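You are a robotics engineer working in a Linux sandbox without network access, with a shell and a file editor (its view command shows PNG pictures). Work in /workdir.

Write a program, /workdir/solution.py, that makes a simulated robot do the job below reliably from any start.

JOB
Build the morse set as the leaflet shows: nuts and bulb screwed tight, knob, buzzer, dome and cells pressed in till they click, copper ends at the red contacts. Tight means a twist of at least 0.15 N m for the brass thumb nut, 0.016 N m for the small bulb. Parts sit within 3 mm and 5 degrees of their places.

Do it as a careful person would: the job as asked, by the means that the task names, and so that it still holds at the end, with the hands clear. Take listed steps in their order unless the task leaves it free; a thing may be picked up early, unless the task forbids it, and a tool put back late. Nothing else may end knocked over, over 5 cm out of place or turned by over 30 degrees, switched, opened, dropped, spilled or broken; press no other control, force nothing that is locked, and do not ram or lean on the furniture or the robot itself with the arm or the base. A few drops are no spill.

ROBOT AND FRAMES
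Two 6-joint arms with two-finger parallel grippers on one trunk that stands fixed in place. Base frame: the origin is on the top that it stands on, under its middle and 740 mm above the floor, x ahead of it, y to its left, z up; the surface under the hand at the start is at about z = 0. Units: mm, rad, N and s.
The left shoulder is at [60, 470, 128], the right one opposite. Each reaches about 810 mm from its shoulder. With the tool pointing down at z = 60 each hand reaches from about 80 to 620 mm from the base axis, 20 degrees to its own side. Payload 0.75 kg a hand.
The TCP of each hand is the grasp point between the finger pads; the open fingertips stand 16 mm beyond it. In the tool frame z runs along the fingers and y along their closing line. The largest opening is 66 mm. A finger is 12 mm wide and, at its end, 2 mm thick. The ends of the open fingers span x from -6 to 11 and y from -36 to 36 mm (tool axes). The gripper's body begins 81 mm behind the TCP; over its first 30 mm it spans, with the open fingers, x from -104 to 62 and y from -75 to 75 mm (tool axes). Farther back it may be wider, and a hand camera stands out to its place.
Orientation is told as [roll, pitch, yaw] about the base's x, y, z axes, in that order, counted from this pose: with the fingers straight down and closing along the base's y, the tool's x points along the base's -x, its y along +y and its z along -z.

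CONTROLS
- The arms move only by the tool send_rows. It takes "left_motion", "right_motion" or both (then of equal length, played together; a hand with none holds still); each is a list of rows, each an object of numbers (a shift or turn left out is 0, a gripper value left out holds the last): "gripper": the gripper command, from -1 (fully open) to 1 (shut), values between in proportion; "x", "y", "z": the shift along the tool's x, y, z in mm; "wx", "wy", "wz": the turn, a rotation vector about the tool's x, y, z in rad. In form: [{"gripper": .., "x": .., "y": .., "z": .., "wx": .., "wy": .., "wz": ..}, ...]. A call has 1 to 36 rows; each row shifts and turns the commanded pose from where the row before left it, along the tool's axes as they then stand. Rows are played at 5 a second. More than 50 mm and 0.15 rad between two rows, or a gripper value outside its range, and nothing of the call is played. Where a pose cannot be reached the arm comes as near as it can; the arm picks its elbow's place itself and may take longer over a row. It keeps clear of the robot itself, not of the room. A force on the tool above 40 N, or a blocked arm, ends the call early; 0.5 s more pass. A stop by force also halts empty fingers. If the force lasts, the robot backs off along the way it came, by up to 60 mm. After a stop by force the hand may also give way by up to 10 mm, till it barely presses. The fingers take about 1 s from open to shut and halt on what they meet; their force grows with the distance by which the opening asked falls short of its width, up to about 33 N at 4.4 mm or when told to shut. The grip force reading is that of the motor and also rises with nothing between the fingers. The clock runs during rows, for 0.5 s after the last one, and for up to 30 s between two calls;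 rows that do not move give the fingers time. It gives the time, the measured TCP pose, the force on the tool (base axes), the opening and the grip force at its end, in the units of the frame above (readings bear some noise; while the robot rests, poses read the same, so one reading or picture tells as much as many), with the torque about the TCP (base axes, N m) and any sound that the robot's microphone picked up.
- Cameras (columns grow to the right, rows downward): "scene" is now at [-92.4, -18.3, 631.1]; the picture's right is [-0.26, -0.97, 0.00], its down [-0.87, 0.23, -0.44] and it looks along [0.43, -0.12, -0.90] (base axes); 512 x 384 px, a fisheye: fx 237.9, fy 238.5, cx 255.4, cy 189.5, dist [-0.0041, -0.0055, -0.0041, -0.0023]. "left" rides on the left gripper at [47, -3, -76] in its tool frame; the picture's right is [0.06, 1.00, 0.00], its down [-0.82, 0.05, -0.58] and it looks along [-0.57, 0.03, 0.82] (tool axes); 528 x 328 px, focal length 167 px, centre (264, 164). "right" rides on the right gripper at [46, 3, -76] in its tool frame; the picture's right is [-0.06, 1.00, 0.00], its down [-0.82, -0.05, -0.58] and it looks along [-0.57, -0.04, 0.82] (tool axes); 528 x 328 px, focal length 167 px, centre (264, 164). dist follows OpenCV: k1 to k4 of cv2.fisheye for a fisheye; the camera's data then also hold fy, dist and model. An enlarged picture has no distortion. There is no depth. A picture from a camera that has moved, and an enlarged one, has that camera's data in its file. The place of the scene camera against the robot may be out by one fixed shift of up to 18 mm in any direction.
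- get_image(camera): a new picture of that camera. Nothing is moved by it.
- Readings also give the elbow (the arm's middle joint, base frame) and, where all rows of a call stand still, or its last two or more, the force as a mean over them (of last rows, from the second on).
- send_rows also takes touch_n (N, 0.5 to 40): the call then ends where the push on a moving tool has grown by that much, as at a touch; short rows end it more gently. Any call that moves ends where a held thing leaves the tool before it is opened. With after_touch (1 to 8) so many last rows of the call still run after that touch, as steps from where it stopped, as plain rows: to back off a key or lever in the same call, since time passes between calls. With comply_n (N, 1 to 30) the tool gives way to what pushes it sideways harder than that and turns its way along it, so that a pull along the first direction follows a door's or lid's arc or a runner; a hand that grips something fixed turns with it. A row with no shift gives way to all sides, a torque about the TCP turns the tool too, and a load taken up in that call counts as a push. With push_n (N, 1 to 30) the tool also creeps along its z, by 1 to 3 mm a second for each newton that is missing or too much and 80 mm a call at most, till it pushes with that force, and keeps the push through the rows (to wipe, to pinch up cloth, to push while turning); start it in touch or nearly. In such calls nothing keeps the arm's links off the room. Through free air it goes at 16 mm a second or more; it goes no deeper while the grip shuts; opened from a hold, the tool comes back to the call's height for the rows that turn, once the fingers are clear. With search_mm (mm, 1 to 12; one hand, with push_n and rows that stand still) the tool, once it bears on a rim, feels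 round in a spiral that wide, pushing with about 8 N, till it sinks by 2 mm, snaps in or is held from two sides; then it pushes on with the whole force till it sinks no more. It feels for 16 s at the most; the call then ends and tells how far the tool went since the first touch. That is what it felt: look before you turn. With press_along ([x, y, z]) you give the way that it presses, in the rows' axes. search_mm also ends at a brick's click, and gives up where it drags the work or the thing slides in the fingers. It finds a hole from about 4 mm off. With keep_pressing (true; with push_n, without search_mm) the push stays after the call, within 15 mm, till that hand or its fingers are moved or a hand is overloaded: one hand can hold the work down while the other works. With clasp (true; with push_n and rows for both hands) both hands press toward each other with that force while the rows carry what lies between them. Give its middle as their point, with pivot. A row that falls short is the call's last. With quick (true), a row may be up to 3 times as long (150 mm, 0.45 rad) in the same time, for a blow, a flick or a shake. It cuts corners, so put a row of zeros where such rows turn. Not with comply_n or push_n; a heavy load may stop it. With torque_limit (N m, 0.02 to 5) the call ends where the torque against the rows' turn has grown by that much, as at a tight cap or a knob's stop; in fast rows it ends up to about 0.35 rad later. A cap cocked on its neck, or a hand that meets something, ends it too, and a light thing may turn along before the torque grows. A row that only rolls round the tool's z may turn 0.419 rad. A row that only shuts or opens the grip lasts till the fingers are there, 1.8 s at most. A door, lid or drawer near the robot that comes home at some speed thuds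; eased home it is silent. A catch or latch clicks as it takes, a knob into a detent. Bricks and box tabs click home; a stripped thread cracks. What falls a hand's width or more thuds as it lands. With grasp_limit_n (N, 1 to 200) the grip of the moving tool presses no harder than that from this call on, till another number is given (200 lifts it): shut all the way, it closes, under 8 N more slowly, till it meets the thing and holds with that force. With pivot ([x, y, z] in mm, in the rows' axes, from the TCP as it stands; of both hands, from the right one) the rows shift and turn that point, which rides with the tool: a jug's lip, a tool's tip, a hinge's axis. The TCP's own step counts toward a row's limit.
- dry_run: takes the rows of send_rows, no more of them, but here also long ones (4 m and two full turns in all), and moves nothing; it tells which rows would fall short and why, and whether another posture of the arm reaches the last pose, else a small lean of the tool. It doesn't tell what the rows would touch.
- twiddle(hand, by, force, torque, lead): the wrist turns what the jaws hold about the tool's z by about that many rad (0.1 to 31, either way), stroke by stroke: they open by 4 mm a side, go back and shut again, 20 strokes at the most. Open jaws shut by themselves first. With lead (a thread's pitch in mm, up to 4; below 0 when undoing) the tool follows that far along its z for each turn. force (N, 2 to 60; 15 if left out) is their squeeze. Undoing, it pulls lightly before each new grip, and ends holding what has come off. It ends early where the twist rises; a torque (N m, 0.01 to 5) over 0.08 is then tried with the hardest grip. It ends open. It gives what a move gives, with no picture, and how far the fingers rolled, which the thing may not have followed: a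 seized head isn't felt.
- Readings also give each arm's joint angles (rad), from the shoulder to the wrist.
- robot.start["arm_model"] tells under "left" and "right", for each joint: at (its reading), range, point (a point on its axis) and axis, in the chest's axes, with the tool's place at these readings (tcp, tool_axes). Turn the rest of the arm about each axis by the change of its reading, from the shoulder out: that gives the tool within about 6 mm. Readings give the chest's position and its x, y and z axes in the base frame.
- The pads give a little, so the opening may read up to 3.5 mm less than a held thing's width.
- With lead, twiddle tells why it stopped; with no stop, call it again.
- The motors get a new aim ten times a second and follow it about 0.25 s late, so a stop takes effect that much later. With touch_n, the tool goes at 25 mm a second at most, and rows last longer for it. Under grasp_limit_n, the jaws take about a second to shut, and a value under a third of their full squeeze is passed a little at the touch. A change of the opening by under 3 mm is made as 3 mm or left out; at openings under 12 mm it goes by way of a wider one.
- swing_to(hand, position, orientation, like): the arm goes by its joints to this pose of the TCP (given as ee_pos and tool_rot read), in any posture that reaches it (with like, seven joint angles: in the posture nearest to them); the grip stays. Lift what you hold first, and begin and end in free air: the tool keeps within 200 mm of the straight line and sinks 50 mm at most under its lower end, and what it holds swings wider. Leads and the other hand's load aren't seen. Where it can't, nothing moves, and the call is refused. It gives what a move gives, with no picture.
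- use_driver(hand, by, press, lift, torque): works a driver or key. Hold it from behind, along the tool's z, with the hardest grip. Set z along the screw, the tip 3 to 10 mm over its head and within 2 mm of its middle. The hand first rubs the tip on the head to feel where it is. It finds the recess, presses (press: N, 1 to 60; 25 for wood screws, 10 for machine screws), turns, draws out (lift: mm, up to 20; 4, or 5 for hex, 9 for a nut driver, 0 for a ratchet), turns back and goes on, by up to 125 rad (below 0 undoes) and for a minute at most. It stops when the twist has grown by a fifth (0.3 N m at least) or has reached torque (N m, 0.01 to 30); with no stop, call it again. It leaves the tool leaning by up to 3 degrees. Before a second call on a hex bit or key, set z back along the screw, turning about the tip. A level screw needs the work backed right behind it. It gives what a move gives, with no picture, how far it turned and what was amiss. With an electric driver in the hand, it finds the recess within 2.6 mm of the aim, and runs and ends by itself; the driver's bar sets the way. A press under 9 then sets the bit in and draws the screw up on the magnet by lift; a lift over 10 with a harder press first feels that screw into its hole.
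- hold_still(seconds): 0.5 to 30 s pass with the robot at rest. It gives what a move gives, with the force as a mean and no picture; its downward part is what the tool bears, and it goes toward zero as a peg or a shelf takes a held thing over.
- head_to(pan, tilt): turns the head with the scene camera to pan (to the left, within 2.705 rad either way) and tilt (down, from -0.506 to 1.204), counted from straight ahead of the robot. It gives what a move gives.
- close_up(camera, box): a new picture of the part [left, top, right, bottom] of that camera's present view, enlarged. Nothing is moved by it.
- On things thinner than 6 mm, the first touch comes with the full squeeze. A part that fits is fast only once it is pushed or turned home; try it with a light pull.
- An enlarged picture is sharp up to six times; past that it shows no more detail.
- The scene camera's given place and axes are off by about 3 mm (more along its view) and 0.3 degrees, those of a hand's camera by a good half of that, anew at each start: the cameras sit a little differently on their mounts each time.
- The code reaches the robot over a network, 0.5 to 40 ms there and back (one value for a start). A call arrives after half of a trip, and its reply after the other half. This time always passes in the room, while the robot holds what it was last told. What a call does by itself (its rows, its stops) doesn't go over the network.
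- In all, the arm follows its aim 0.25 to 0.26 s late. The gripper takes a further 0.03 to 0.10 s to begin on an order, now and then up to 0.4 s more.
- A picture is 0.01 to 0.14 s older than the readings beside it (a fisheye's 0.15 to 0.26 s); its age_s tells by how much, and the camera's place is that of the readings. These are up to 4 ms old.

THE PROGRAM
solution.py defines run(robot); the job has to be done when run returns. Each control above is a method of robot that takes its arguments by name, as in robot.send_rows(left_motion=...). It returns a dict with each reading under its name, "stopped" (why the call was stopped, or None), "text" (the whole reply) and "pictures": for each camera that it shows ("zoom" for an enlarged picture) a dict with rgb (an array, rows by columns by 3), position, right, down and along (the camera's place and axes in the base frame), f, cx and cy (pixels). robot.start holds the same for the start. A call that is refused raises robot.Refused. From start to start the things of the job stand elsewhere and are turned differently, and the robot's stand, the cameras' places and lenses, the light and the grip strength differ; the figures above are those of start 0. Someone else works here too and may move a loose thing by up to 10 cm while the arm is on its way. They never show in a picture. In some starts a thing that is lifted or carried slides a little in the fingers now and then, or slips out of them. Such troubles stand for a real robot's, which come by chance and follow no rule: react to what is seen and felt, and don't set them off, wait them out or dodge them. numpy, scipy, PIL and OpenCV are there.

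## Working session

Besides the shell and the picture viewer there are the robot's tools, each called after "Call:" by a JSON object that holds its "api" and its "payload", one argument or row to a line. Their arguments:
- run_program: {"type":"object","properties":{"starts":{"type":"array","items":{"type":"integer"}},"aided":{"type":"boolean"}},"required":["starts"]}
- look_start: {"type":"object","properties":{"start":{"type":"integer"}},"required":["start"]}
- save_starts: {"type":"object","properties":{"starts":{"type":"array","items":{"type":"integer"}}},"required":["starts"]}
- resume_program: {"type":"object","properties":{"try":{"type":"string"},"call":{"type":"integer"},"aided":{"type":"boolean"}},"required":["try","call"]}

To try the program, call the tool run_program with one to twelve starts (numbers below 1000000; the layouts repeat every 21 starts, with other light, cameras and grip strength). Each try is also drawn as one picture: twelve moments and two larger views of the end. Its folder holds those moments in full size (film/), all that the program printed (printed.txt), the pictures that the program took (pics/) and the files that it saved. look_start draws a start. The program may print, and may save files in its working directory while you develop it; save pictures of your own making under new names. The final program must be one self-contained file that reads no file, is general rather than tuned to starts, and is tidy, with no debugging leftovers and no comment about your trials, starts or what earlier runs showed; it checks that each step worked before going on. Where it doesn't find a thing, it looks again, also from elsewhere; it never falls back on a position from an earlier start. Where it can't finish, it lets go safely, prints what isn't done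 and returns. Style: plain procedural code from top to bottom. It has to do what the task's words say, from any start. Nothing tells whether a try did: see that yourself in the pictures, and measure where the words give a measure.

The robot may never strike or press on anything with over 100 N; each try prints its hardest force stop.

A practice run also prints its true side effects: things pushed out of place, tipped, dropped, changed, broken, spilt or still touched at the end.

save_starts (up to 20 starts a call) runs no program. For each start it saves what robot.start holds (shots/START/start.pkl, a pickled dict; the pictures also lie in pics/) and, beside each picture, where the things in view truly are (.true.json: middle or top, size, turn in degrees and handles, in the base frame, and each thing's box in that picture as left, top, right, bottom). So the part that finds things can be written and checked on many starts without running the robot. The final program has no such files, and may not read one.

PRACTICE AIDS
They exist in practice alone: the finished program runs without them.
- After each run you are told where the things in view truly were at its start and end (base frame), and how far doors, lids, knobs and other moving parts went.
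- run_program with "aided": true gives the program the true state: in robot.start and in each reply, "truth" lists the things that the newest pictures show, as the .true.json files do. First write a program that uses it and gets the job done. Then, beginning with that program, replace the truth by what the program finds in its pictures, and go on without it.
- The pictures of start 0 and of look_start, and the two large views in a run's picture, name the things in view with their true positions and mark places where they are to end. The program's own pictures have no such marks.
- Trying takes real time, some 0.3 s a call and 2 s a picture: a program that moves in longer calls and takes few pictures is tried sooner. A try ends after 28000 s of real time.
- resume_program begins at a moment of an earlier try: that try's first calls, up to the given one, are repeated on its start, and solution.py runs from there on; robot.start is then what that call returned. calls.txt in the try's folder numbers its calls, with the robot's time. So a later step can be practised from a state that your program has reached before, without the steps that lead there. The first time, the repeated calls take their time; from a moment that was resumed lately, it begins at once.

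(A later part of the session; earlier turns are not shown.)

```bash
cd /workdir && cat dev/arm.py && cat dev/see.py
```

```text
from shapes import *

# ---------------------------------------------------------------- the arms

HANDS = ('left', 'right')
JOINTS = [0, 1, 3, 4, 5, 6]
DOWN = np.diag([-1.0, 1.0, -1.0])
UP = np.array([0, 0, 1.0])
# How far each joint's command must run ahead of the joint while it turns backward, and forward (rad),
# and what the arm's weight adds to that as the shoulder leans out.
LEAD = np.array([[-2.3, -22.6, -15.1, -3.3, -3.8, -2.4], [2.3, -2.2, 0.1, 2.5, 2.7, 2.4]]) / 1000
SAG = np.array([[0, -21.4, 0, 0, 0, 0], [0, -8.7, 0, 0, 0, 0]]) / 1000
STIFFNESS = np.array([300, 300, 280, 30, 30, 8.2])  # N m for each radian that a command runs ahead

# How unsure things are at first: the joints' offsets, the step to the fingers, and the board's place.
DOUBT = np.r_[0.015, 0.012, 0.012, 0.04, 0.025, 0.02, [0.6] * 3, [0.004] * 3, 2, 2, 0.01]


class Trouble(Exception):
    """A step went wrong in a way that the step itself cannot mend."""


def read_pose(reading, hand):
    turn = Rotation.from_euler('xyz', reading[hand + '_tool_rot']).as_matrix()
    return pose(reading[hand + '_ee_pos'], turn @ DOWN)


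def raised(T, height):
    return pose(height * UP) @ T


def tilt_of(T, upright=UP):
    """How far the pose's z leans from this direction."""
    return np.arccos(np.clip(T[:3, 2] @ upright, -1, 1))


def forward(arm, joints):
    """The tool's pose at these joint angles, and its step (in its own axes) for each radian of each joint."""
    T, axes, points = np.eye(4), [], []
    turns = Rotation.from_rotvec(arm['axes'] * (joints - arm['at'])[:, None]).as_matrix()
    for axis, point, turn in zip(arm['axes'], arm['points'], turns):
        axes.append(T[:3, :3] @ axis)
        points.append(apply(T, point))
        T = T @ pose(point - turn @ point, turn)
    T = T @ arm['tool']
    return T, np.column_stack([np.cross(axes, T[:3, 3] - np.array(points)) @ T[:3, :3], axes @ T[:3, :3]]).T


def solve_joints(arm, target, joints):
    for _ in range(40):
        T, J = forward(arm, joints)
        step = np.linalg.solve(J, gap(T, target))
        joints = joints + step / max(1, np.abs(step).max() / 0.3)
        if np.abs(step).max() < 1e-5:
            break
    return joints


def new_arm(robot, hand, scene):
    """The arm's model. Its errors are six joint offsets and a small step from the tool to the fingers."""
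    start = robot.start
    model = start['arm_model'][hand]
    chest = pose(start['chest position'], np.transpose(start['chest axes']))
    arm = {'robot': robot, 'hand': hand, 'scene': scene,
           'at': np.take(model['at'], JOINTS), 'range': np.take(model['range'], JOINTS, 0),
           'points': apply(chest, np.take(model['point'], JOINTS, 0)),
           'axes': unit(np.take(model['axis'], JOINTS, 0) @ chest[:3, :3].T),
           'tool': chest @ pose(model['tcp'], Rotation.from_matrix(np.transpose(model['tool_axes'])).as_matrix()),
           'errors': np.zeros(12), 'doubt': np.diag(DOUBT ** 2), 'calibrated': False,
           'held': None, 'errand': None, 'clicked': False}
    arm['spin'] = np.sign(arm['axes'][5] @ arm['tool'][:3, 2]) * np.eye(6)[5]  # the joints' step for a clockwise radian
    arm['lens'] = start['pictures'][hand]
    arm['read mount'] = arm['mount'] = inverse(arm['tool']) @ camera_pose(arm['lens'])
    take_reading(arm, start)
    after_stop(arm)
    return arm


def take_reading(arm, reading):
    hand = arm['hand']
    arm['joints'] = solve_joints(arm, read_pose(reading, hand), np.take(reading[hand + '_joint angles'], JOINTS))
    arm['width'], arm['force'] = reading[hand + '_width'], np.array(reading[hand + '_wrist_force'])
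    arm['reading'] = reading


def hand_pose(arm, joints=None, errors=None):
    """Where the fingers truly are."""
    joints = arm['joints'] if joints is None else joints
    errors = arm['errors'] if errors is None else errors
    return nudged(forward(arm, joints + errors[:6])[0], errors[6:12])


def joints_for(arm, target, near=None):
    """The joint readings that put the fingers at the target, with the elbow up."""
    if near is None:
        bearings = [np.arctan2(*(T[:3, 3] - arm['points'][0])[1::-1]) for T in (arm['tool'], target)]
        near = np.array([arm['at'][0] + arm['axes'][0, 2] * (bearings[1] - bearings[0]), 0.3, 1.4, 0, 1.4, 0])
        T, J = forward(arm, near)
        near[5] = gap(T, target)[5] * J[5, 5]
    joints = solve_joints(arm, target @ inverse(nudged(np.eye(4), arm['errors'][6:])), near) - arm['errors'][:6]
    joints[5] = (joints[5] + np.pi) % (2 * np.pi) - np.pi
    return joints


def within_reach(arm, target, joints, margin=0.0):
    """Whether these joint angles are allowed and do put the fingers at the target."""
    return (np.abs(gap(hand_pose(arm, joints), target)).max() < 0.05 and joints[2] > 0.1 + 4 * margin
            and (joints > arm['range'][:, 0] + margin).all() and (joints < arm['range'][:, 1] - margin).all())


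def aim_for(joints, side=0):
    """The command that keeps the joints here; side is 1 for a joint that turns forward, -1 backward, 0 at rest."""
    low, high = LEAD + SAG * np.sin(joints[1])
    return joints + (high + low + side * (high - low)) / 2


def command(arm, control, **arguments):
    reading = getattr(arm['robot'], control)(**arguments)
    take_reading(arm, reading)
    heard = reading['text'].partition('heard:')[2].partition('\n')[0]
    arm['clicked'] |= 'snap' in heard or 'click' in heard
    trace(arm, control, arguments, reading)
    return reading


def settle_aim(arm):
    """Makes the commanded pose known, and such that the arm rests without pushing; False if that is refused."""
    aim = aim_for(arm['joints'])
    T = forward(arm, aim)[0]
    position, turn = T[:3, 3].round(1), Rotation.from_matrix(T[:3, :3] @ DOWN).as_euler('xyz').round(3)
    try:
        command(arm, 'swing_to', hand=arm['hand'], position=position.tolist(), orientation=turn.tolist(),
                like=np.insert(aim, 2, 0).tolist())
    except arm['robot'].Refused as refusal:
        note('REFUSED', refusal)
        return False
    arm['aim'], arm['sent'] = aim, pose(position, Rotation.from_euler('xyz', turn).as_matrix() @ DOWN)
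    return True


def after_stop(arm):
    if not settle_aim(arm):
        arm['aim'], arm['sent'] = arm['joints'], forward(arm, arm['joints'])[0]


def as_row(step):
    return dict(zip(('x', 'y', 'z', 'wx', 'wy', 'wz'), np.asarray(step).tolist()))


def jaws(opening):
    return {'gripper': float(np.clip(1 - opening / 33, -1, 1))}


def send(arm, rows, **options):
    """Plays the rows. Only a stop on torque is expected; it makes the answer False."""
    for first in range(0, len(rows), 36):
        reading = command(arm, 'send_rows', **{arm['hand'] + '_motion': rows[first:first + 36]}, **options)
        if reading['stopped'] or 'out of reach' in reading['text']:
            after_stop(arm)
            if 'torque' in str(reading['stopped']) and 'torque_limit' in options:
                return False
            raise Trouble(reading['stopped'] or 'the arm could not get there')
    return True


def play(arm, aims, opening=None):
    """Sends the commanded joint angles through these values, one row for each."""
    rows, sent = [], arm['sent']
    for joints in aims:
        target = forward(arm, joints)[0]
        way = gap(sent, target)
        for left in range(int(max(np.linalg.norm(way[:3]) / 45, np.linalg.norm(way[3:]) / 0.14)) + 1, 0, -1):
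            way = gap(sent, target) / left
            way = np.r_[way[:3].round(1), way[3:].round(3)]
            rows.append(as_row(way))
            sent = nudged(sent, way)
    if opening is not None:
        rows[0].update(jaws(opening))
    arm['aim'], arm['sent'] = aims[-1], sent
    send(arm, rows)


def joint_path(arm, start, target, stride):
    """Joint angles along a straight line to the target, stride mm apart but closer at both ends."""
    goal = joints_for(arm, target)
    if not within_reach(arm, target, goal):
        raise Trouble('that is out of reach')
    origin = hand_pose(arm, start)[:3, 3]
    length = max(np.linalg.norm(target[:3, 3] - origin), 250 * np.abs(goal - start)[3:].max())
    count = int(length / stride) + 1
    speeds = np.minimum(1, (np.minimum(np.arange(count + 6), np.arange(count + 6)[::-1]) + 1) ** 1.5 * 2.5 / stride)
    if stride <= 2.5:
        speeds = np.ones(count)
    path = []
    for part in np.cumsum(speeds) / speeds.sum():
        between = start + part * (goal - start)
        T = hand_pose(arm, between)
        T[:3, 3] = origin + part * (target[:3, 3] - origin)
        path.append(joints_for(arm, T, between))
    return path


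def follow(arm, path, opening=None):
    """Takes the joints along the path, each commanded as far ahead as its friction needs."""
    path, aims = np.array([arm['joints'], *path]), []
    side = np.clip((arm['aim'] - aim_for(path[0])) / (aim_for(path[0], 1) - aim_for(path[0])), -1, 1)
    for joints, step in zip(path, [*np.diff(path, axis=0), np.zeros(6)]):
        side = np.clip(side + step / 0.0012, -1, 1)
        aims.append(aim_for(joints, side))
    play(arm, aims + [aims[-1], aim_for(path[-1])], opening)
    print(HANDS.index(arm['hand']), 1, len(path), int(arm['held'] is not None), *path[-1], *np.clip(path[-1] - path[max(0, len(path) - 5)], -0.005, 0.005), *side, *(aims[-1] - path[-1]), *(aim_for(path[-1]) - path[-1]), *(arm['joints'] - path[-1]), file=open('leads.txt', 'a'))  # DEV


def path_through(arm, start, legs):
    """Joint angles along straight legs, each a pose of the fingers and the length of a row."""
    path = [start]
    for target, stride in legs:
        path += joint_path(arm, path[-1], target, stride)
    return path[1:]


def move(arm, *legs, opening=None):
    follow(arm, path_through(arm, arm['joints'], legs), opening)


def miss(arm, target):
    """How far the hand is beside the target, and how far above it."""
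    error = hand_pose(arm)[:3, 3] - target[:3, 3]
    note('  error', error)
    return np.hypot(*error[:2]), error[2]


def home_in(arm, target, across, upright, tries=3):
    """Corrects the hand's place until it is so near the target (mm), or the tries are used up."""
    for _ in range(tries):
        beside, above = miss(arm, target)
        if beside < across and abs(above) < upright:
            break
        move(arm, (target, 1.5))


def press(arm, target, force):
    """Presses straight down at the target with about this force, without tilting the hand."""
    joints = joints_for(arm, target, arm['joints'])
    T, J = forward(arm, joints)
    torques = J[:3].T @ (T[:3, :3].T @ UP) * -force / 1000
    side = np.clip(3 * torques / np.abs(torques).max(), -1, 1)
    aim = aim_for(joints, side) + torques / STIFFNESS
    play(arm, [arm['aim'] + (aim - arm['aim']) * part for part in (0.25, 0.5, 0.75, 1, 1)])


def relax(arm):
    play(arm, [aim_for(arm['joints'])] * 2)


def set_fingers(arm, opening, **options):
    send(arm, [jaws(opening), {'x': 0}, {'x': 0}], **options)


def roll(arm, angle, rate, opening=None, about=None, **options):
    """Sets the fingers, then rolls the hand clockwise, about its own axis or a point; False if it stopped on torque."""
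    count = int(abs(angle) / rate) + 1
    step, pivot = round(angle / count, 3), np.zeros(3)
    if about is not None:
        pivot[:2] = apply(inverse(hand_pose(arm)), about)[:2].round(1)
        options['pivot'] = pivot.tolist()
    arm['sent'] = arm['sent'] @ pose(pivot, (0, 0, step * count)) @ pose(-pivot)
    arm['aim'] = solve_joints(arm, arm['sent'], arm['aim'] + arm['spin'] * angle)
    fingers = [] if opening is None else [jaws(opening)]
    return send(arm, fingers + [{'wz': step}] * count, **options)


def twist(arm):
    """The clockwise torque of the last joint's motor (N m)."""
    return STIFFNESS[5] * arm['spin'] @ (arm['aim'] - arm['joints'])


def pointing_down(position, yaw=0.0, pitch=0.0):
    """A hand's pose, turned by yaw about the vertical and then by pitch about its closing line."""
    return pose(position, Rotation.from_euler('ZY', (yaw, pitch)).as_matrix() @ DOWN)


# DEV
LOG = []
def note(*a):
    if not LOG: LOG.append(open('log.txt', 'w'))
    print(*[np.round(x, 2).tolist() if isinstance(x, np.ndarray) else round(x, 3) if isinstance(x, float) else x for x in a], file=LOG[0], flush=True)
CALLS = [0]
def trace(arm, control, arguments, reading):
    CALLS[0] += 1
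    keys = [l for l in reading['text'].split('\n') if not l.startswith(('time', 'left_', 'right_', 'chest', 'head', 'left joints', 'right joints'))]
    n = len(arguments.get(arm['hand'] + '_motion', []))
    note('   #%d' % CALLS[0], arm['hand'][0], control, n, {k: v for k, v in arguments.items() if 'motion' not in k and k not in ('hand', 'like', 'position', 'orientation')} or '', 't', reading['time'], hand_pose(arm)[:3, 3], 'w', arm['width'], 'F', arm['force'], *keys)
# END
from arm import *

# ---------------------------------------------------------------- looking with a hand's camera


def scatter(mm, degrees):
    """The covariance of a pose that is unsure by so much along and about its axes."""
    return np.diag(np.r_[np.broadcast_to(mm, 3), np.radians(np.broadcast_to(degrees, 3))] ** 2)


def level_scatter(shape, T, mm, degrees):
    """The same for a shape at this pose, but along and about level axes through its middle."""
    level = carried(pose(-middle_of(shape, T)) @ T)
    return level @ scatter(mm, degrees) @ level.T


def camera_at(arm):
    return hand_pose(arm) @ arm['mount']


def photograph(arm, points=None, margin=8):
    """A picture from the hand: the whole view, or the part of it that holds these points."""
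    if points is None:
        picture = arm['robot'].get_image(camera=arm['hand'])['pictures'][arm['hand']]
    else:
        lens = arm['lens']
        size = np.array(lens['rgb'].shape[1::-1])
        pixels = np.clip(project(lens, apply(inverse(camera_at(arm)), points)), 0, size)
        half = size / 2 * np.clip(((np.ptp(pixels, axis=0) + 2 * margin) / size).max(), 0.22, 0.9)
        middle = np.clip((pixels.min(0) + pixels.max(0)) / 2, half, size - half)
        window = np.r_[middle - half, middle + half].round().astype(int).tolist()
        picture = arm['robot'].close_up(camera=arm['hand'], box=window)['pictures']['zoom']
    CALLS[0] += 1  # DEV
    arm['joints'] = solve_joints(arm, camera_pose(picture) @ inverse(arm['read mount']), arm['joints'])
    return picture


def hand_bodies(arm, with_part=True):
    """The fingers and what they hold, as the camera sees them."""
    to_camera = inverse(arm['mount'])
    if arm['held'] is None:
        return [(finger_shape(arm['width']), to_camera)]
    name, T = arm['held']
    return [(finger_shape(arm['width'] + 1), to_camera)] + [(SHAPES[kind(name)], to_camera @ T)] * with_part


def kind(name):
    return name.split()[0]


def find_mount(arm):
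    """Finds where the camera sits, from the open fingers in its picture."""
    fingers, guess = finger_shape(arm['width']), inverse(arm['read mount'])
    pictures = [photograph(arm), photograph(arm, apply(hand_pose(arm), [(0, -45, 16), (0, 45, 16), (0, 0, -10)]))]
    fits = [fit_shape(pictures, fingers, guess, scatter(3, 0.15), start=nudged(guess, np.r_[shift, 0, 0, 0]))
            for shift in [(0, 0, 0), (3, 0, -2), (-3, 0, 2), (2, 0, 3), (-2, 0, -3)]]
    T, share, _ = max(fits, key=lambda fit: fit[1])
    note('mount', gap(guess, T), [round(f[1], 2) for f in fits])
    snap('mount', pictures[1], [(fingers, T)])
    if share > 0.8:
        arm['mount'] = inverse(T)
    return share > 0.8


def board_pose(place):
    return pose((place[0], place[1], 0), (0, 0, place[2]))


def assembly(scene, apart_from=None):
    """The board with the parts that are on it so far."""
    return BOARD + [s for name, shape in scene['fitted'].items() if name != apart_from for s in shape]


def look_at_board(arm, pictures, drift, search=0, also=()):
    """The board's pose as these pictures show it, or None.

    The arm's errors and the board's place (x, y, turn) are estimated together, as in a Kalman filter;
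    drift is how far the board may have gone since the last look (mm, degrees)."""
    scene = arm['scene']
    shape = assembly(scene) + UNDER_BOARD
    state = np.r_[arm['errors'], scene['place']]

    def expected(x):
        return inverse(hand_pose(arm, errors=x[:12]) @ arm['mount']) @ board_pose(x[12:])

    guess = expected(state)
    slopes = np.column_stack([gap(guess, expected(state + 1e-5 * step)) / 1e-5 for step in np.eye(15)])
    doubt = arm['doubt'] + np.diag(np.r_[np.zeros(12), drift[0], drift[0], np.radians(drift[1])] ** 2)
    to_board = carried(arm['mount'] @ guess)
    spread = slopes @ doubt @ slopes.T + to_board @ scatter(0.3, 0.15) @ to_board.T

    def hiding(T):
        return hand_bodies(arm) + [(part, T @ seat) for part, seat in also]

    T = guess
    if search:
        turns = [pose(rotation=guess[:3, 2] * angle) @ guess for angle in (-0.09, -0.045, 0, 0.045, 0.09)]
        T = max((slide_shape(pictures[0], shape, turn, search, hiding(turn)) for turn in turns), key=lambda s: s[1])[0]
        T = fit_shape(pictures[:1], shape, guess, spread, hiding(T), (6, 5, 4, 3, 2), T)[0]
    T, share, information = fit_shape(pictures, shape, guess, spread, hiding(T), (4, 2.5, 1.5, 0.8, 0.8), T)
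    note('board', share, gap(guess, T) * [1, 1, 1, 57.3, 57.3, 57.3], 'sd', np.sqrt(np.diag(np.linalg.inv(information + np.linalg.inv(spread)))) * [1, 1, 1, 57.3, 57.3, 57.3])
    snap('board', pictures[0], [(shape, T)], hiding(T))
    if share < 0.55:
        return None
    gain = doubt @ slopes.T @ np.linalg.inv(spread)
    state = state + gain @ gap(guess, T)
    arm['doubt'] = doubt - gain @ (spread - np.linalg.inv(np.linalg.inv(spread) + information)) @ gain.T
    arm['errors'], scene['place'] = state[:12], state[12:]
    note('  errors', np.degrees(state[:6]), state[6:9], np.degrees(state[9:12]), state[12:14], np.degrees(state[14]))
    return camera_at(arm) @ T


def track_board(arm, pictures, also=()):
    for drift, search in (((1.0, 0.4), 0), ((10, 3), 24), ((25, 5), 54)):
        board = look_at_board(arm, pictures, drift, search, also)
        if board is not None:
            return board
    raise Trouble('the board is not where it was')


def from_afar(shape):
    """The shape with all its edges trusted alike, and its glass white, as it looks while it mirrors no hand."""
    return [dict(s, trust=float(s['trust'] > 0), material=WHITE if s['material'] == GLASS else s['material']) for s in shape]


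def look_at_part(arm, pictures, name, expected, spread, around=(), search=0, reaches=(3, 2, 1, 0.6, 0.6)):
    """A part's pose and the share of its outline that these pictures show; around lists what else is there."""
    to_camera = inverse(camera_at(arm))
    shape, guess = SHAPES[kind(name)], to_camera @ expected
    others = hand_bodies(arm, False) + [(body, to_camera @ T) for body, T in around]
    T = guess
    if search:
        pixels = search * pictures[0]['f'] / np.linalg.norm(guess[:3, 3])
        sought = from_afar(shape) if search > 10 and name == 'bulb' else shape
        T = slide_shape(pictures[0], sought, guess, pixels, others, max(1.5, pixels / 16))[0]
    T, share, information = fit_shape(pictures, shape, guess, spread, others, reaches, T)
    note(name, share, gap(guess, T) * [1, 1, 1, 57.3, 57.3, 57.3], 'sd', np.sqrt(np.diag(np.linalg.inv(information + np.linalg.inv(spread)))) * [1, 1, 1, 57.3, 57.3, 57.3])
    snap(name, pictures[-1], [(shape, T)], others)
    return camera_at(arm) @ T, share


# DEV
SNAPS = [0]
def snap(tag, picture, bodies=(), others=()):
    import os
    os.makedirs('snap', exist_ok=True)
    im = cv2.resize(picture['rgb'], None, fx=1.5, fy=1.5, interpolation=cv2.INTER_CUBIC)
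    for i, (sh, T) in enumerate(bodies):
        for p in outline(picture, sh, T, [b for j, b in enumerate(bodies) if j != i] + list(others))['pixels']:
            x, y = (p * 1.5).astype(int); im[y, x] = [(0, 255, 255), (255, 0, 255), (0, 255, 0)][i % 3]
    SNAPS[0] += 1
    cv2.putText(im, '%d %s' % (SNAPS[0], tag), (4, 16), 0, 0.55, (255, 255, 0), 1)
    cv2.imwrite('snap/%03d.jpg' % SNAPS[0], im[..., ::-1], [cv2.IMWRITE_JPEG_QUALITY, 93, cv2.IMWRITE_JPEG_SAMPLING_FACTOR, cv2.IMWRITE_JPEG_SAMPLING_FACTOR_444])
    note('      snap', SNAPS[0], tag)
# END
```

```bash
cd /workdir && cat dev/find.py && cat dev/plan.py
```

```text
from see import *

# ---------------------------------------------------------------- finding things on the table

GRID = 2.0
TABLE = np.stack(np.meshgrid(np.arange(-60, 520, GRID), np.arange(-560, 560, GRID), indexing='ij'), -1)


def likeness(colours):
    """How much each colour looks like each material, from 0 to 1."""
    def features(rgb):
        return np.log(rgb + 20) @ np.array([[0.15, 1, 0], [0.15, -1, 0.8], [0.15, 0, -0.8]])

    a, b = features(colours.astype(np.float32)), features(PALETTE)
    distance = (a ** 2).sum(-1)[..., None] - 2 * a @ b.T + (b ** 2).sum(-1)
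    weights = np.exp(-distance / 0.04)
    weights[..., [DARK, BLACK]] = weights[..., [DARK, BLACK]].max(-1, keepdims=True)
    return (weights / np.maximum(weights.max(-1, keepdims=True), 0.05)).astype(np.float32)


def margin_in(picture, points):
    """How many pixels inside the picture's border these points lie."""
    pixels = project(picture, apply(inverse(picture['pose']), points))
    return np.minimum(pixels, picture['rgb'].shape[1::-1] - pixels).min(-1), pixels


def top_view(pictures, height):
    """The materials at this height, seen from straight above; later pictures cover earlier ones."""
    points = np.concatenate([TABLE, np.full_like(TABLE[..., :1], height)], -1)
    view = np.zeros(points.shape, np.float32)
    for picture in pictures:
        margin, pixels = margin_in(picture, points)
        view[margin > 2] = colours_at(picture, pixels)[margin > 2]
    return likeness(view)


def stencils(shape, rest):
    """For each material a filter that answers to the shape from above, and against more of the same around it."""
    half = int(np.linalg.norm(corners_of(shape, rest)[:, :2], axis=1).max() / GRID) + 6
    steps = np.arange(-half, half + 1) * GRID
    flat = np.stack(np.meshgrid(steps, steps, indexing='ij'), -1).reshape(-1, 2)
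    depth, material, _ = cast_rays([(shape, pose((0, 0, -5000)) @ rest)], np.column_stack([flat / 5000, -np.ones(len(flat))]))
    material, inside = material.reshape(2 * half + 1, -1), np.isfinite(depth).reshape(2 * half + 1, -1).astype(np.uint8)
    counts = np.bincount(material[material != ANY])
    band = cv2.dilate(inside, np.ones((9, 9))) > cv2.dilate(inside, np.ones((3, 3)))
    filters = {m: (material == m) / np.sqrt(counts[m]) / np.sqrt(counts).sum() for m in np.flatnonzero(counts > 0.02 * counts.sum())}
    filters[counts.argmax()] = filters[counts.argmax()] - 0.7 * band / band.sum()
    return filters


def candidates(view, shape, rest, turns, count, allowed=True, apart=20):
    """The places and turns at which the top view looks most like the shape."""
    filters, scores = stencils(shape, rest), []
    for turn in turns:
        score = 0
        for material, stencil in filters.items():
            middle = (len(stencil) - 1) / 2
            spin = cv2.getRotationMatrix2D((middle, middle), np.degrees(turn), 1)
            score = score + cv2.filter2D(view[..., material], -1, cv2.warpAffine(stencil, spin, stencil.shape),
                                         borderType=cv2.BORDER_CONSTANT)
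        scores.append(score)
    best, which = np.max(scores, 0) * allowed, np.argmax(scores, 0)
    found = []
    for _ in range(count):
        cell = np.unravel_index(best.argmax(), best.shape)
        found.append(pose((*TABLE[cell], 0), (0, 0, turns[which[cell]])) @ rest)
        best[np.linalg.norm(TABLE - TABLE[cell], axis=-1) < apart] = -1
    return found


def agreement(picture, shape, T, others):
    """How far the picture shows the shape's colours where it should, and where nothing else explains them."""
    pixels = project(picture, apply(T, np.concatenate([s['corners'] for s in shape])))
    spots = np.stack(np.meshgrid(*np.linspace(pixels.min(0), pixels.max(0), 40).T), -1)
    rays = rays_at(picture, spots.reshape(-1, 2))
    (_, material, owner), behind = cast_rays([(shape, T), *others], rays), cast_rays(others, rays)[1]
    own = np.isin(owner, [id(s) for s in shape]) & (material != ANY)
    alike = likeness(colours_at(picture, spots)).reshape(len(own), -1)
    return (alike[own, material[own]] * (material != behind)[own]).mean() if own.any() else 0.0


def best_picture(pictures, shape, T):
    return max(pictures, key=lambda picture: min(margin_in(picture, corners_of(shape, T))[0].min(), 5) * picture['f'])


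def confirm(pictures, shape, guess, around, height_doubt=2.0, tilt_doubt=0.3):
    """Fits a candidate in the picture that shows it best; gives its merit and its pose."""
    picture = best_picture(pictures, shape, guess)
    to_camera = inverse(picture['pose'])
    others = [(body, to_camera @ T) for body, T in around]
    spread = level_scatter(shape, guess, (10, 10, height_doubt), (tilt_doubt, tilt_doubt, max(8, tilt_doubt)))
    T = slide_shape(picture, shape, to_camera @ guess, 6, others, 1.0)[0]
    reaches = (4, 3, 2, 1.5) + (1.5, 1, 0.8) * (tilt_doubt > 1)
    T, share, _ = fit_shape([picture], shape, to_camera @ guess, spread, others, reaches, T)
    return share * agreement(picture, shape, T, others), picture['pose'] @ T


def attitude(sort, T):
    """A part's heading, pitch and roll, leaving out any turn of a round part about its own axis."""
    if sort in ROUND:
        return np.array([np.arctan2(T[1, 2], T[0, 2]), tilt_of(T), 0])
    return np.array([heading(T), -np.arcsin(np.clip(T[2, 0], -1, 1)), np.arctan2(T[2, 1], T[2, 2]) * (sort != 'cell')])


def posed(sort, middle, angles):
    """The pose of a part that has its middle here, and this heading, pitch and roll."""
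    return pose(middle, Rotation.from_euler('ZYX', angles).as_matrix()) @ pose(-middle_of(SHAPES[sort], np.eye(4)))


def recognise(pictures, sort, guess, around, reach, count):
    """The merit and the pose of a part within reach (mm) of the guess, which may lie in any way.

    The pose that explains the most edges wins; those in which the part would be at rest on a flat top are favoured."""
    shape = from_afar(SHAPES[sort])
    picture, middle = best_picture(pictures, shape, guess), middle_of(shape, guess)
    to_camera = inverse(picture['pose'])
    others = [(body, to_camera @ T) for body, T in around]
    pixels = reach * picture['f'] / apply(to_camera, middle)[2]
    shifts = [x * guess[:3, 0] for x in (range(-48, 49, 24) if sort == 'strip' else [0])]
    slid = [slide_shape(picture, shape, to_camera @ posed(sort, middle + shift, angles), pixels, others, max(1, pixels / 14))
            for shift in shifts for angles in np.radians(TUMBLES.get(sort, ANY_TILT)) + (heading(guess), 0, 0)]
    fits = []
    for T, _ in sorted(slid, key=lambda found: -found[1])[:count]:
        fits.append((*confirm([picture], shape, picture['pose'] @ T, around, 4, 12), 0.72))
        turn, *tilts = attitude(sort, fits[-1][1])
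        stance = min(np.radians(STANCES[sort]), key=lambda stance: np.abs(stance - tilts).sum())
        T = grounded(sort, posed(sort, middle_of(shape, fits[-1][1]), (turn, *stance)), picture['pose'][:3, 3], around)
        fits.append((*confirm([picture], shape, T, around), 1))
    merit, T, _ = max(fits, key=lambda fit: fit[2] * fit[0] * len(outline(picture, shape, to_camera @ fit[1], others)['points']) ** 0.5)
    return merit, posed(sort, middle_of(shape, T), attitude(sort, T))


def heading(T):
    return np.arctan2(T[1, 0], T[0, 0])


def turned(T, angle):
    return T @ pose(rotation=(0, 0, angle))


def clearance(bodies, others):
    """About how near the edges and middles of these bodies come to the others; below 0 they overlap."""
    points = np.concatenate([apply(T, np.r_[s['points'][::3], [s['middle']]]) for shape, T in bodies for s in shape])
    least = 30.0
    for shape, T in others:
        local = apply(inverse(T), points)
        for s in shape:
            near = local[np.linalg.norm(local - s['middle'], axis=1) < s['radius'] + least]
            if len(near):
                least = min(least, (near @ s['planes'][:, :3].T + s['planes'][:, 3]).max(1).min())
    return least


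def obstacles(scene, apart_from=None):
    return ([(TABLE_TOP, np.eye(4)), (assembly(scene), board_pose(scene['place'])), (LEAFLET, scene['leaflet'])]
            + scene['trays'] + [(SHAPES[thing['kind']], thing['pose']) for thing in scene['loose'] if thing is not apart_from])


def settled(shape, T, around, tilt=0.0):
    """The shape's pose once it has sunk onto what is under it, in the lowest place nearby, tilting this far at most."""
    points, middle = apply(T, np.concatenate([s['points'][::4] for s in shape])), middle_of(shape, T)
    shifts = 2.0 * np.array([(x, y) for x in range(-2, 3) for y in range(-2, 3) if abs(x) + abs(y) < 3])
    flat = (points[:, :2] - middle[:2] + shifts[:, None]).reshape(-1, 2)
    above = pose((-middle[0], -middle[1], -1e5))
    depth = cast_rays([(body, above @ U) for body, U in around], np.column_stack([flat / 1e5, -np.ones(len(flat))]))[0]
    levers = np.column_stack([np.ones(len(points)), points[:, :2] - middle[:2]])
    sinkings = [linprog((1, 0, 0), -levers, points[:, 2] - ground, bounds=[(None, None)] + [(-tilt, tilt)] * 2).x
                if tilt else np.r_[(ground - points[:, 2]).max(), 0, 0] for ground in (1e5 - depth).reshape(len(shifts), -1)]
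    rise, slope_x, slope_y = min(sinkings, key=lambda sinking: sinking[0])
    return pose(middle + rise * UP, (slope_y, -slope_x, 0)) @ pose(-middle) @ T


def scene_pictures(robot, pan):
    """Three enlarged pictures from the head that cover the work's part of the table."""
    robot.head_to(pan=pan, tilt=1.2)
    whole, pictures = robot.get_image(camera='scene')['pictures']['scene'], []
    for y in (260, -290, 0):
        ray = apply(inverse(camera_pose(whole)), (170, y, 10))
        middle = whole['f'] * np.arctan2(np.hypot(*ray[:2]), ray[2]) * unit(ray[:2]) + (whole['cx'], whole['cy'])
        window = np.r_[middle - 70, middle + 70].round().astype(int).tolist()
        pictures.append(robot.close_up(camera='scene', box=window)['pictures']['zoom'])
        pictures[-1]['pose'] = camera_pose(pictures[-1])
    CALLS[0] += 5  # DEV
    return pictures


def free_table(scene, pictures):
    """The cells of the top view where things can lie, and which these pictures from one place show."""
    cells, eye = np.concatenate([TABLE, 0 * TABLE[..., :1]], -1), pictures[0]['pose'][:3, 3]
    leaflet = pose(-eye) @ scene['leaflet'] @ pose((-16, 0, 0))
    allowed = np.isinf(cast_rays([(LEAFLET, leaflet)], cells.reshape(-1, 3) - eye)[0]).reshape(TABLE.shape[:2])
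    for middle, radius in ROBOT_FEET:
        allowed &= np.linalg.norm(TABLE - middle, axis=-1) > radius
    return allowed & np.any([margin_in(picture, cells)[0] > 10 for picture in pictures], 0)


def find_board(scene, pictures):
    """Finds the board, the leaflet and the trays. The board's apparent size tells how high the camera truly is."""
    shape, table = assembly(scene), [(TABLE_TOP, np.eye(4))]
    guesses = candidates(top_view(pictures, BOARD_TOP), shape, np.eye(4), np.radians(np.arange(0, 360, 5)), 4)
    merit, board = max((confirm(pictures, shape, T, [], 12) for T in guesses + [board_pose(scene['place'])]), key=lambda f: f[0])
    note('scene board', merit, board[:3, 3], np.degrees(heading(board)))
    if merit < 0.4:
        return False
    spots = apply(board, [(x, y, BOARD_TOP) for x in range(-60, 41, 10) for y in (-30, -20, -10)])
    light = np.median(colours_at(pictures[-1], margin_in(pictures[-1], spots)[1][None])[0], 0) / COLOURS['wood']
    note('light', light)
    for picture in pictures:
        picture['pose'], picture['smooth'] = raised(picture['pose'], -board[2, 3]), picture['smooth'] / light.astype(np.float32)
    scene['place'], scene['trays'] = np.r_[board[:2, 3], heading(board)], []
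    scene['leaflet'] = candidates(top_view(pictures, 0), LEAFLET_FOOT, np.eye(4), np.radians(np.arange(-40, 41, 2)), 1)[0]
    view, allowed = top_view(pictures, 9), free_table(scene, pictures)
    for tray in (KEY_TRAY, LAMP_TRAY):
        guesses = candidates(view, tray, np.eye(4), np.radians(np.arange(-45, 46, 3)), 2, allowed, 150)
        merit, T = max((confirm(pictures, tray, T, table, 0.5) for T in guesses), key=lambda f: f[0])
        note('scene tray', merit, T[:3, 3], np.degrees(heading(T)))
        if merit > 0.3:
            scene['trays'].append((tray, board_pose((*T[:2, 3], heading(T)))))
            allowed &= np.linalg.norm(TABLE - T[:2, 3], axis=-1) > 150
    return True


def grounded(sort, T, eye, around):
    """Moves a part along the line of sight until it rests on what is under it."""
    shape, tilt = SHAPES[sort], 0.2 * (sort in ('spacer', 'strip'))
    middle = middle_of(shape, T)
    rise = middle_of(shape, settled(shape, T, around, tilt))[2] - middle[2]
    return settled(shape, pose((middle - eye) * rise / (middle - eye)[2]) @ T, around, tilt)


def sightings(pictures, sort, around, allowed, fallen):
    """Merits and poses of what looks like a part of this kind, which stands upright unless it may have fallen."""
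    shape, eye = SHAPES[sort], pictures[-1]['pose'][:3, 3]
    rest = pose((STRIP_REST if sort == 'strip' else TRAY_FLOOR - corners_of(shape, np.eye(4))[:, 2].min()) * UP)
    heights = corners_of(shape, rest)[:, 2]
    view = top_view(pictures, 0.7 * heights.max() + 0.3 * heights.min())
    turns = np.radians(np.arange(0, 360, PARTS[sort]['turn step']))
    found = []
    for guess in candidates(view, shape, rest, turns, 14 if len(turns) == 1 else 5, allowed):
        guess = grounded(sort, guess, eye, around)
        if fallen:
            found.append(recognise(pictures, sort, guess, around, 12, 3))
        else:
            fits = [confirm(pictures, shape, turned(guess, a), around) for a in (0, np.pi)[:1 + (PARTS[sort]['alike'] == 1)]]
            found += [(merit, pose(T[:3, 3], (0, 0, heading(T)))) for merit, T in fits]
    return [(merit, grounded(sort, T, eye, around)) for merit, T in found if merit > (0.3 if fallen else 0.4)]


def find_parts(scene, pictures, wanted, fallen):
    """Adds to the loose parts those of the wanted kinds that these pictures show: upright, or else lying in any way."""
    around, allowed, wanted = obstacles(scene), free_table(scene, pictures), list(wanted)
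    found = [(merit, T, sort) for sort in dict.fromkeys(wanted) for merit, T in sightings(pictures, sort, around, allowed, fallen)]
    for merit, T, sort in sorted(found, key=lambda f: -f[0]):
        if sort in wanted and clearance([(SHAPES[sort], T)], around) > -3:
            note('scene', sort, merit, middle_of(SHAPES[sort], T), np.degrees(attitude(sort, T)))
            scene['loose'].append({'kind': sort, 'pose': T, 'fallen': fallen})
            around.append((SHAPES[sort], T))
            wanted.remove(sort)
from find import *

# ---------------------------------------------------------------- choosing grips and ways

RELAY = (12, -14)  # a free spot on the board, where a part can wait for the other hand or for a better grip
# Grades of ease: the least bend of the elbow (rad); the least room from the robot's own body and from other things;
# and the play of the open fingers around a part in an unusual grip (mm).
EASY, FAIR, TIGHT, CRAMPED = (dict(zip(('elbow', 'margin', 'room', 'play'), grade))
                              for grade in ((0.85, 18, 1, 11), (0.8, 6, 1, 11), (0, 2, 1, 11), (0, 2, -2, 6)))


def yaw_of(hand):
    return heading(hand @ pose(rotation=DOWN))


def safe_height(arm, *poses):
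    """The height at which the hand and its load, which may droop, pass over everything: upright or turned like these."""
    highest = max(42, *(corners_of(*body)[:, 2].max() for body in obstacles(arm['scene']) if body[0] is not LEAFLET))
    corners = np.r_[corners_of(GRIPPER_BODY, np.eye(4)), [(0, 0, 16)]]
    if arm['held']:
        corners = np.r_[corners, corners_of(SHAPES[kind(arm['held'][0])], arm['held'][1])]
    hanging = np.concatenate([corners @ turn.T for turn in [DOWN, *(T[:3, :3] for T in poses)]])
    return highest + 16 - (hanging[:, 2] - 0.08 * np.linalg.norm(hanging[:, :2], axis=1)).min()


def dry_run(arm, path):
    """Whether the robot can follow these joint angles without meeting itself."""
    some = np.linspace(0, len(path) - 1, min(len(path), 30)).round().astype(int)
    poses = [arm['sent']] + [forward(arm, aim_for(path[k]))[0] for k in some]
    rows = [as_row(gap(a, b)) for a, b in zip(poses, poses[1:])]
    CALLS[0] += 1  # DEV
    try:
        text = arm['robot'].dry_run(**{arm['hand'] + '_motion': rows})['text']
    except arm['robot'].Refused as refusal:
        note('dry run refused', refusal)
        return False
    if 'fall short' in text: note('   dry run', text[:300].replace('\n', ' '))  # DEV
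    return 'fall short' not in text


def route(arm, target, spare=0, then=()):
    """Joint angles up to a safe height, across and down to the target, and on through the poses of then; or None."""
    here = hand_pose(arm)
    height = safe_height(arm, here, target) + spare
    start, end = (raised(T, max(0, height - T[2, 3])) for T in (here, target))
    if np.linalg.norm(here[:2, 3] - target[:2, 3]) < 25 and np.abs(gap(here, target)[3:]).max() < 0.3:
        ways = [[(raised(here, max(0, target[2, 3] - here[2, 3])), 12)]]
    else:
        middle = (start[:3, 3] + end[:3, 3]) / 2
        out = np.r_[max(middle[0], 200), middle[1:]]
        ways = [[(start, 12)] + [(T, 35) for T in [*way, end]]
                for way in ([], [pointing_down(out)], [pose(out, start[:3, :3]), pose(out, end[:3, :3])])]
        ways.append([(raised(here, 12), 6), (pointing_down(out, yaw_of(here)), 20), (end, 35)])
    for way in ways:
        stops = way + [(target, 10)]
        legs = [leg for leg, last in zip(stops, [(here,)] + stops) if np.abs(gap(last[0], leg[0])).max() > 1e-3]
        try:
            path = path_through(arm, arm['joints'], legs or [(target, 2)])
            more = [joint_path(arm, path[-1], T, 30)[-1] for T in then]
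        except Trouble:
            continue
        if dry_run(arm, path[::len(path) // 20 + 1] + path[-1:] + more):
            return path
    return None


def travel(arm, target, opening=None):
    settle_aim(arm)
    path = route(arm, target)
    if path is None:
        raise Trouble('there is no way there')
    follow(arm, path, opening)


def park(arm):
    spot = pointing_down((290, 480 if arm['hand'] == 'left' else -480, 230))
    if np.linalg.norm(hand_pose(arm)[:3, 3] - spot[:3, 3]) > 30:
        travel(arm, spot)


def awkwardness(arm, T, fingers, around, preferred, ease):
    """How poorly this pose suits the hand; infinite where it is out of reach or too close to something."""
    room = clearance([(fingers + GRIPPER_BODY, T)], around)
    if room < ease['room']:
        return np.inf
    poses = T, raised(T, max(0, safe_height(arm, T) + 12 - T[2, 3]))
    joints = [joints_for(arm, U) for U in poses]
    if joints[0][2] < ease['elbow'] or not all(within_reach(arm, U, q, 0.05) and q[4] > 0.3 for U, q in zip(poses, joints)):
        return np.inf
    yaw = np.angle(np.exp(1j * (yaw_of(T) - preferred)))
    return abs(yaw) + 4 * tilt_of(T, -UP) ** 2 + 0.4 * max(0, 7 - room) + 3 * max(0, 0.9 - joints[0][2])


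def workable(arms, arm, T, margin):
    """Whether the hand can get to this pose, with this much room around it. The other arm is parked for it."""
    park(*(other for other in arms if other is not arm))
    around = [pose(margin * np.array(way)) @ T for way in ((1, 0, -0.5), (0, 1, -0.5), (-1, 0, -0.5), (0, -1, -0.5))]
    return route(arm, raised(T, 30), 12, around) is not None


def grips_for(sort, usual, play):
    """Ways to hold a part: the hand's pose in the part's frame, the part's width there, and the fingers' opening."""
    part, grips = PARTS[sort], []
    for point, about_x, about_z, width in [((part['along'], 0, part['tips'] + 3), 0, 0, part['width'])] + OTHER_GRIPS[sort] * (not usual):
        for flip in (0, 180)[:1 + (part['alike'] == 1 or about_x != 0)]:
            for pitch in [0] if usual or about_x else range(-180, 180, 10) if sort in ROUND else (-30, 0, 30):
                turn = Rotation.from_euler('XZY', (about_x, about_z + flip, pitch), degrees=True).as_matrix()
                grips.append({'pose': pose(point, turn @ DOWN) @ pose((-part['aside'], 0, -13)), 'width': width,
                              'open': part['open'] if usual else width + play})
    return grips


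def ways_to_lie(sort, poses, grip):
    """The like poses of a part in which this grip is from above; on a round part it must also close level."""
    count = PARTS[sort]['alike']
    ways = [(U, U @ grip['pose']) for T in poses for U in (turned(T, 2 * np.pi * k / count) for k in range(count))]
    return [T for T, hand in ways if tilt_of(hand, -UP) < 1.1 and (abs(hand[2, 1]) < 0.2 or sort not in ROUND)]


def plan_transfer(arms, thing, goals, usual, preferred, ease):
    """The best way to take the thing to one of the goals: an arm, its grip, and the poses at both ends; or None."""
    sort, options = thing['kind'], []
    around = obstacles(arms[0]['scene'], thing)
    for grip in grips_for(sort, usual, ease['play']):
        fingers, ways = finger_shape(grip['open']), [ways_to_lie(sort, poses, grip) for poses in ([thing['pose']], goals)]
        for arm in arms if all(ways) else []:
            ends = []
            for poses, yaw in zip(ways, (preferred, PARTS[sort]['yaw'])):
                if all(ends):
                    costs = [(awkwardness(arm, T @ grip['pose'], fingers, around, yaw, ease), T) for T in poses]
                    ends.append(sorted((cost for cost in costs if cost[0] < np.inf), key=lambda cost: cost[0]))
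            if all(ends):
                options.append((ends[0][0][0] + ends[1][0][0], arm, grip, ends))
    for _, arm, grip, ends in sorted(options, key=lambda option: option[0])[:12]:
        chosen = [next((T for _, T in end if workable(arms, arm, T @ grip['pose'], ease['margin'])), None) for end in ends]
        if all(T is not None for T in chosen):
            return arm, grip, *chosen
    return None


def waiting_places(arms, thing, tilt):
    """The poses in which a part can be let go, tilted so far, to wait. A lying one gets its top toward a shoulder."""
    sort, scene = thing['kind'], arms[0]['scene']
    if sort == 'strip':
        return [T @ pose((0, 40, STRIP_REST), (0, 0, turn)) for tray, T in scene['trays'] if tray is KEY_TRAY for turn in (0, np.pi)]
    spot, around, places = apply(board_pose(scene['place']), (*RELAY, BOARD_TOP)), obstacles(scene, thing), []
    for turn in scene['place'][2] + np.radians(np.arange(0, 360, 30) if tilt or sort not in ROUND else [0]):
        T = posed(sort, spot, (turn, tilt, 0) if sort in ROUND else (turn, 0, tilt))
        T = raised(T, BOARD_TOP - corners_of(SHAPES[sort], T)[:, 2].min())
        handy = tilt < 0.9 or any(unit(arm['points'][0] - spot) @ T[:3, 2] > 0.6 * np.sin(tilt) for arm in arms)
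        if handy and clearance([(SHAPES[sort], raised(T, 1))], around) > 0:
            places.append(T)
    return places


def plan_errand(arms, name, thing, attempt):
    """Chooses an arm and a grip that take the thing to its seat, or else to a place where it lies better."""
    scene, sort = arms[0]['scene'], thing['kind']
    board, tilt = board_pose(scene['place']), tilt_of(thing['pose'])
    # The goal (None for the seat, else the tilt in which it is to wait), whether the grip is the usual one, the ease.
    choices = [(None, True, EASY), (None, True, FAIR), (0, True, FAIR), (None, True, TIGHT), (0, False, FAIR), (0, False, TIGHT)]
    choices += [(tilt - less, False, TIGHT) for less in np.radians([90, 70, 40, 0]) if tilt - less > 0.25 and sort != 'strip']
    choices.append((tilt * (tilt > 0.6), False, CRAMPED))
    for goal, usual, ease in choices:
        direct = goal is None or (goal == 0 and sort == 'bulb')
        if not direct and thing.get('relayed') and abs(goal - tilt) < 0.25:
            continue
        goals = [board @ scene['seats'][name]] if direct else waiting_places(arms, thing, goal)
        plan = plan_transfer(arms, thing, goals, usual, 1.1 * attempt, ease)
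        if plan:
            arm, grip, thing['pose'], end = plan
            note('PLAN', name, arm['hand'], 'direct' if direct else 'relay %d' % np.degrees(goal), usual, ease['margin'], 'yaw', np.degrees([yaw_of(T @ grip['pose']) for T in plan[2:]]), 'tilt', np.degrees([tilt_of(T @ grip['pose'], -UP) for T in plan[2:]]), 'grip', apply(grip['pose'], (PARTS[sort]['aside'], 0, 13)), grip['width'])
            return arm, {'thing': thing, 'grip': grip, 'seat': inverse(board) @ end, 'direct': direct, 'usual': usual,
                         'setbacks': 0, 'misses': 0}
    raise Trouble('no hand can take the %s where it lies' % sort)
```

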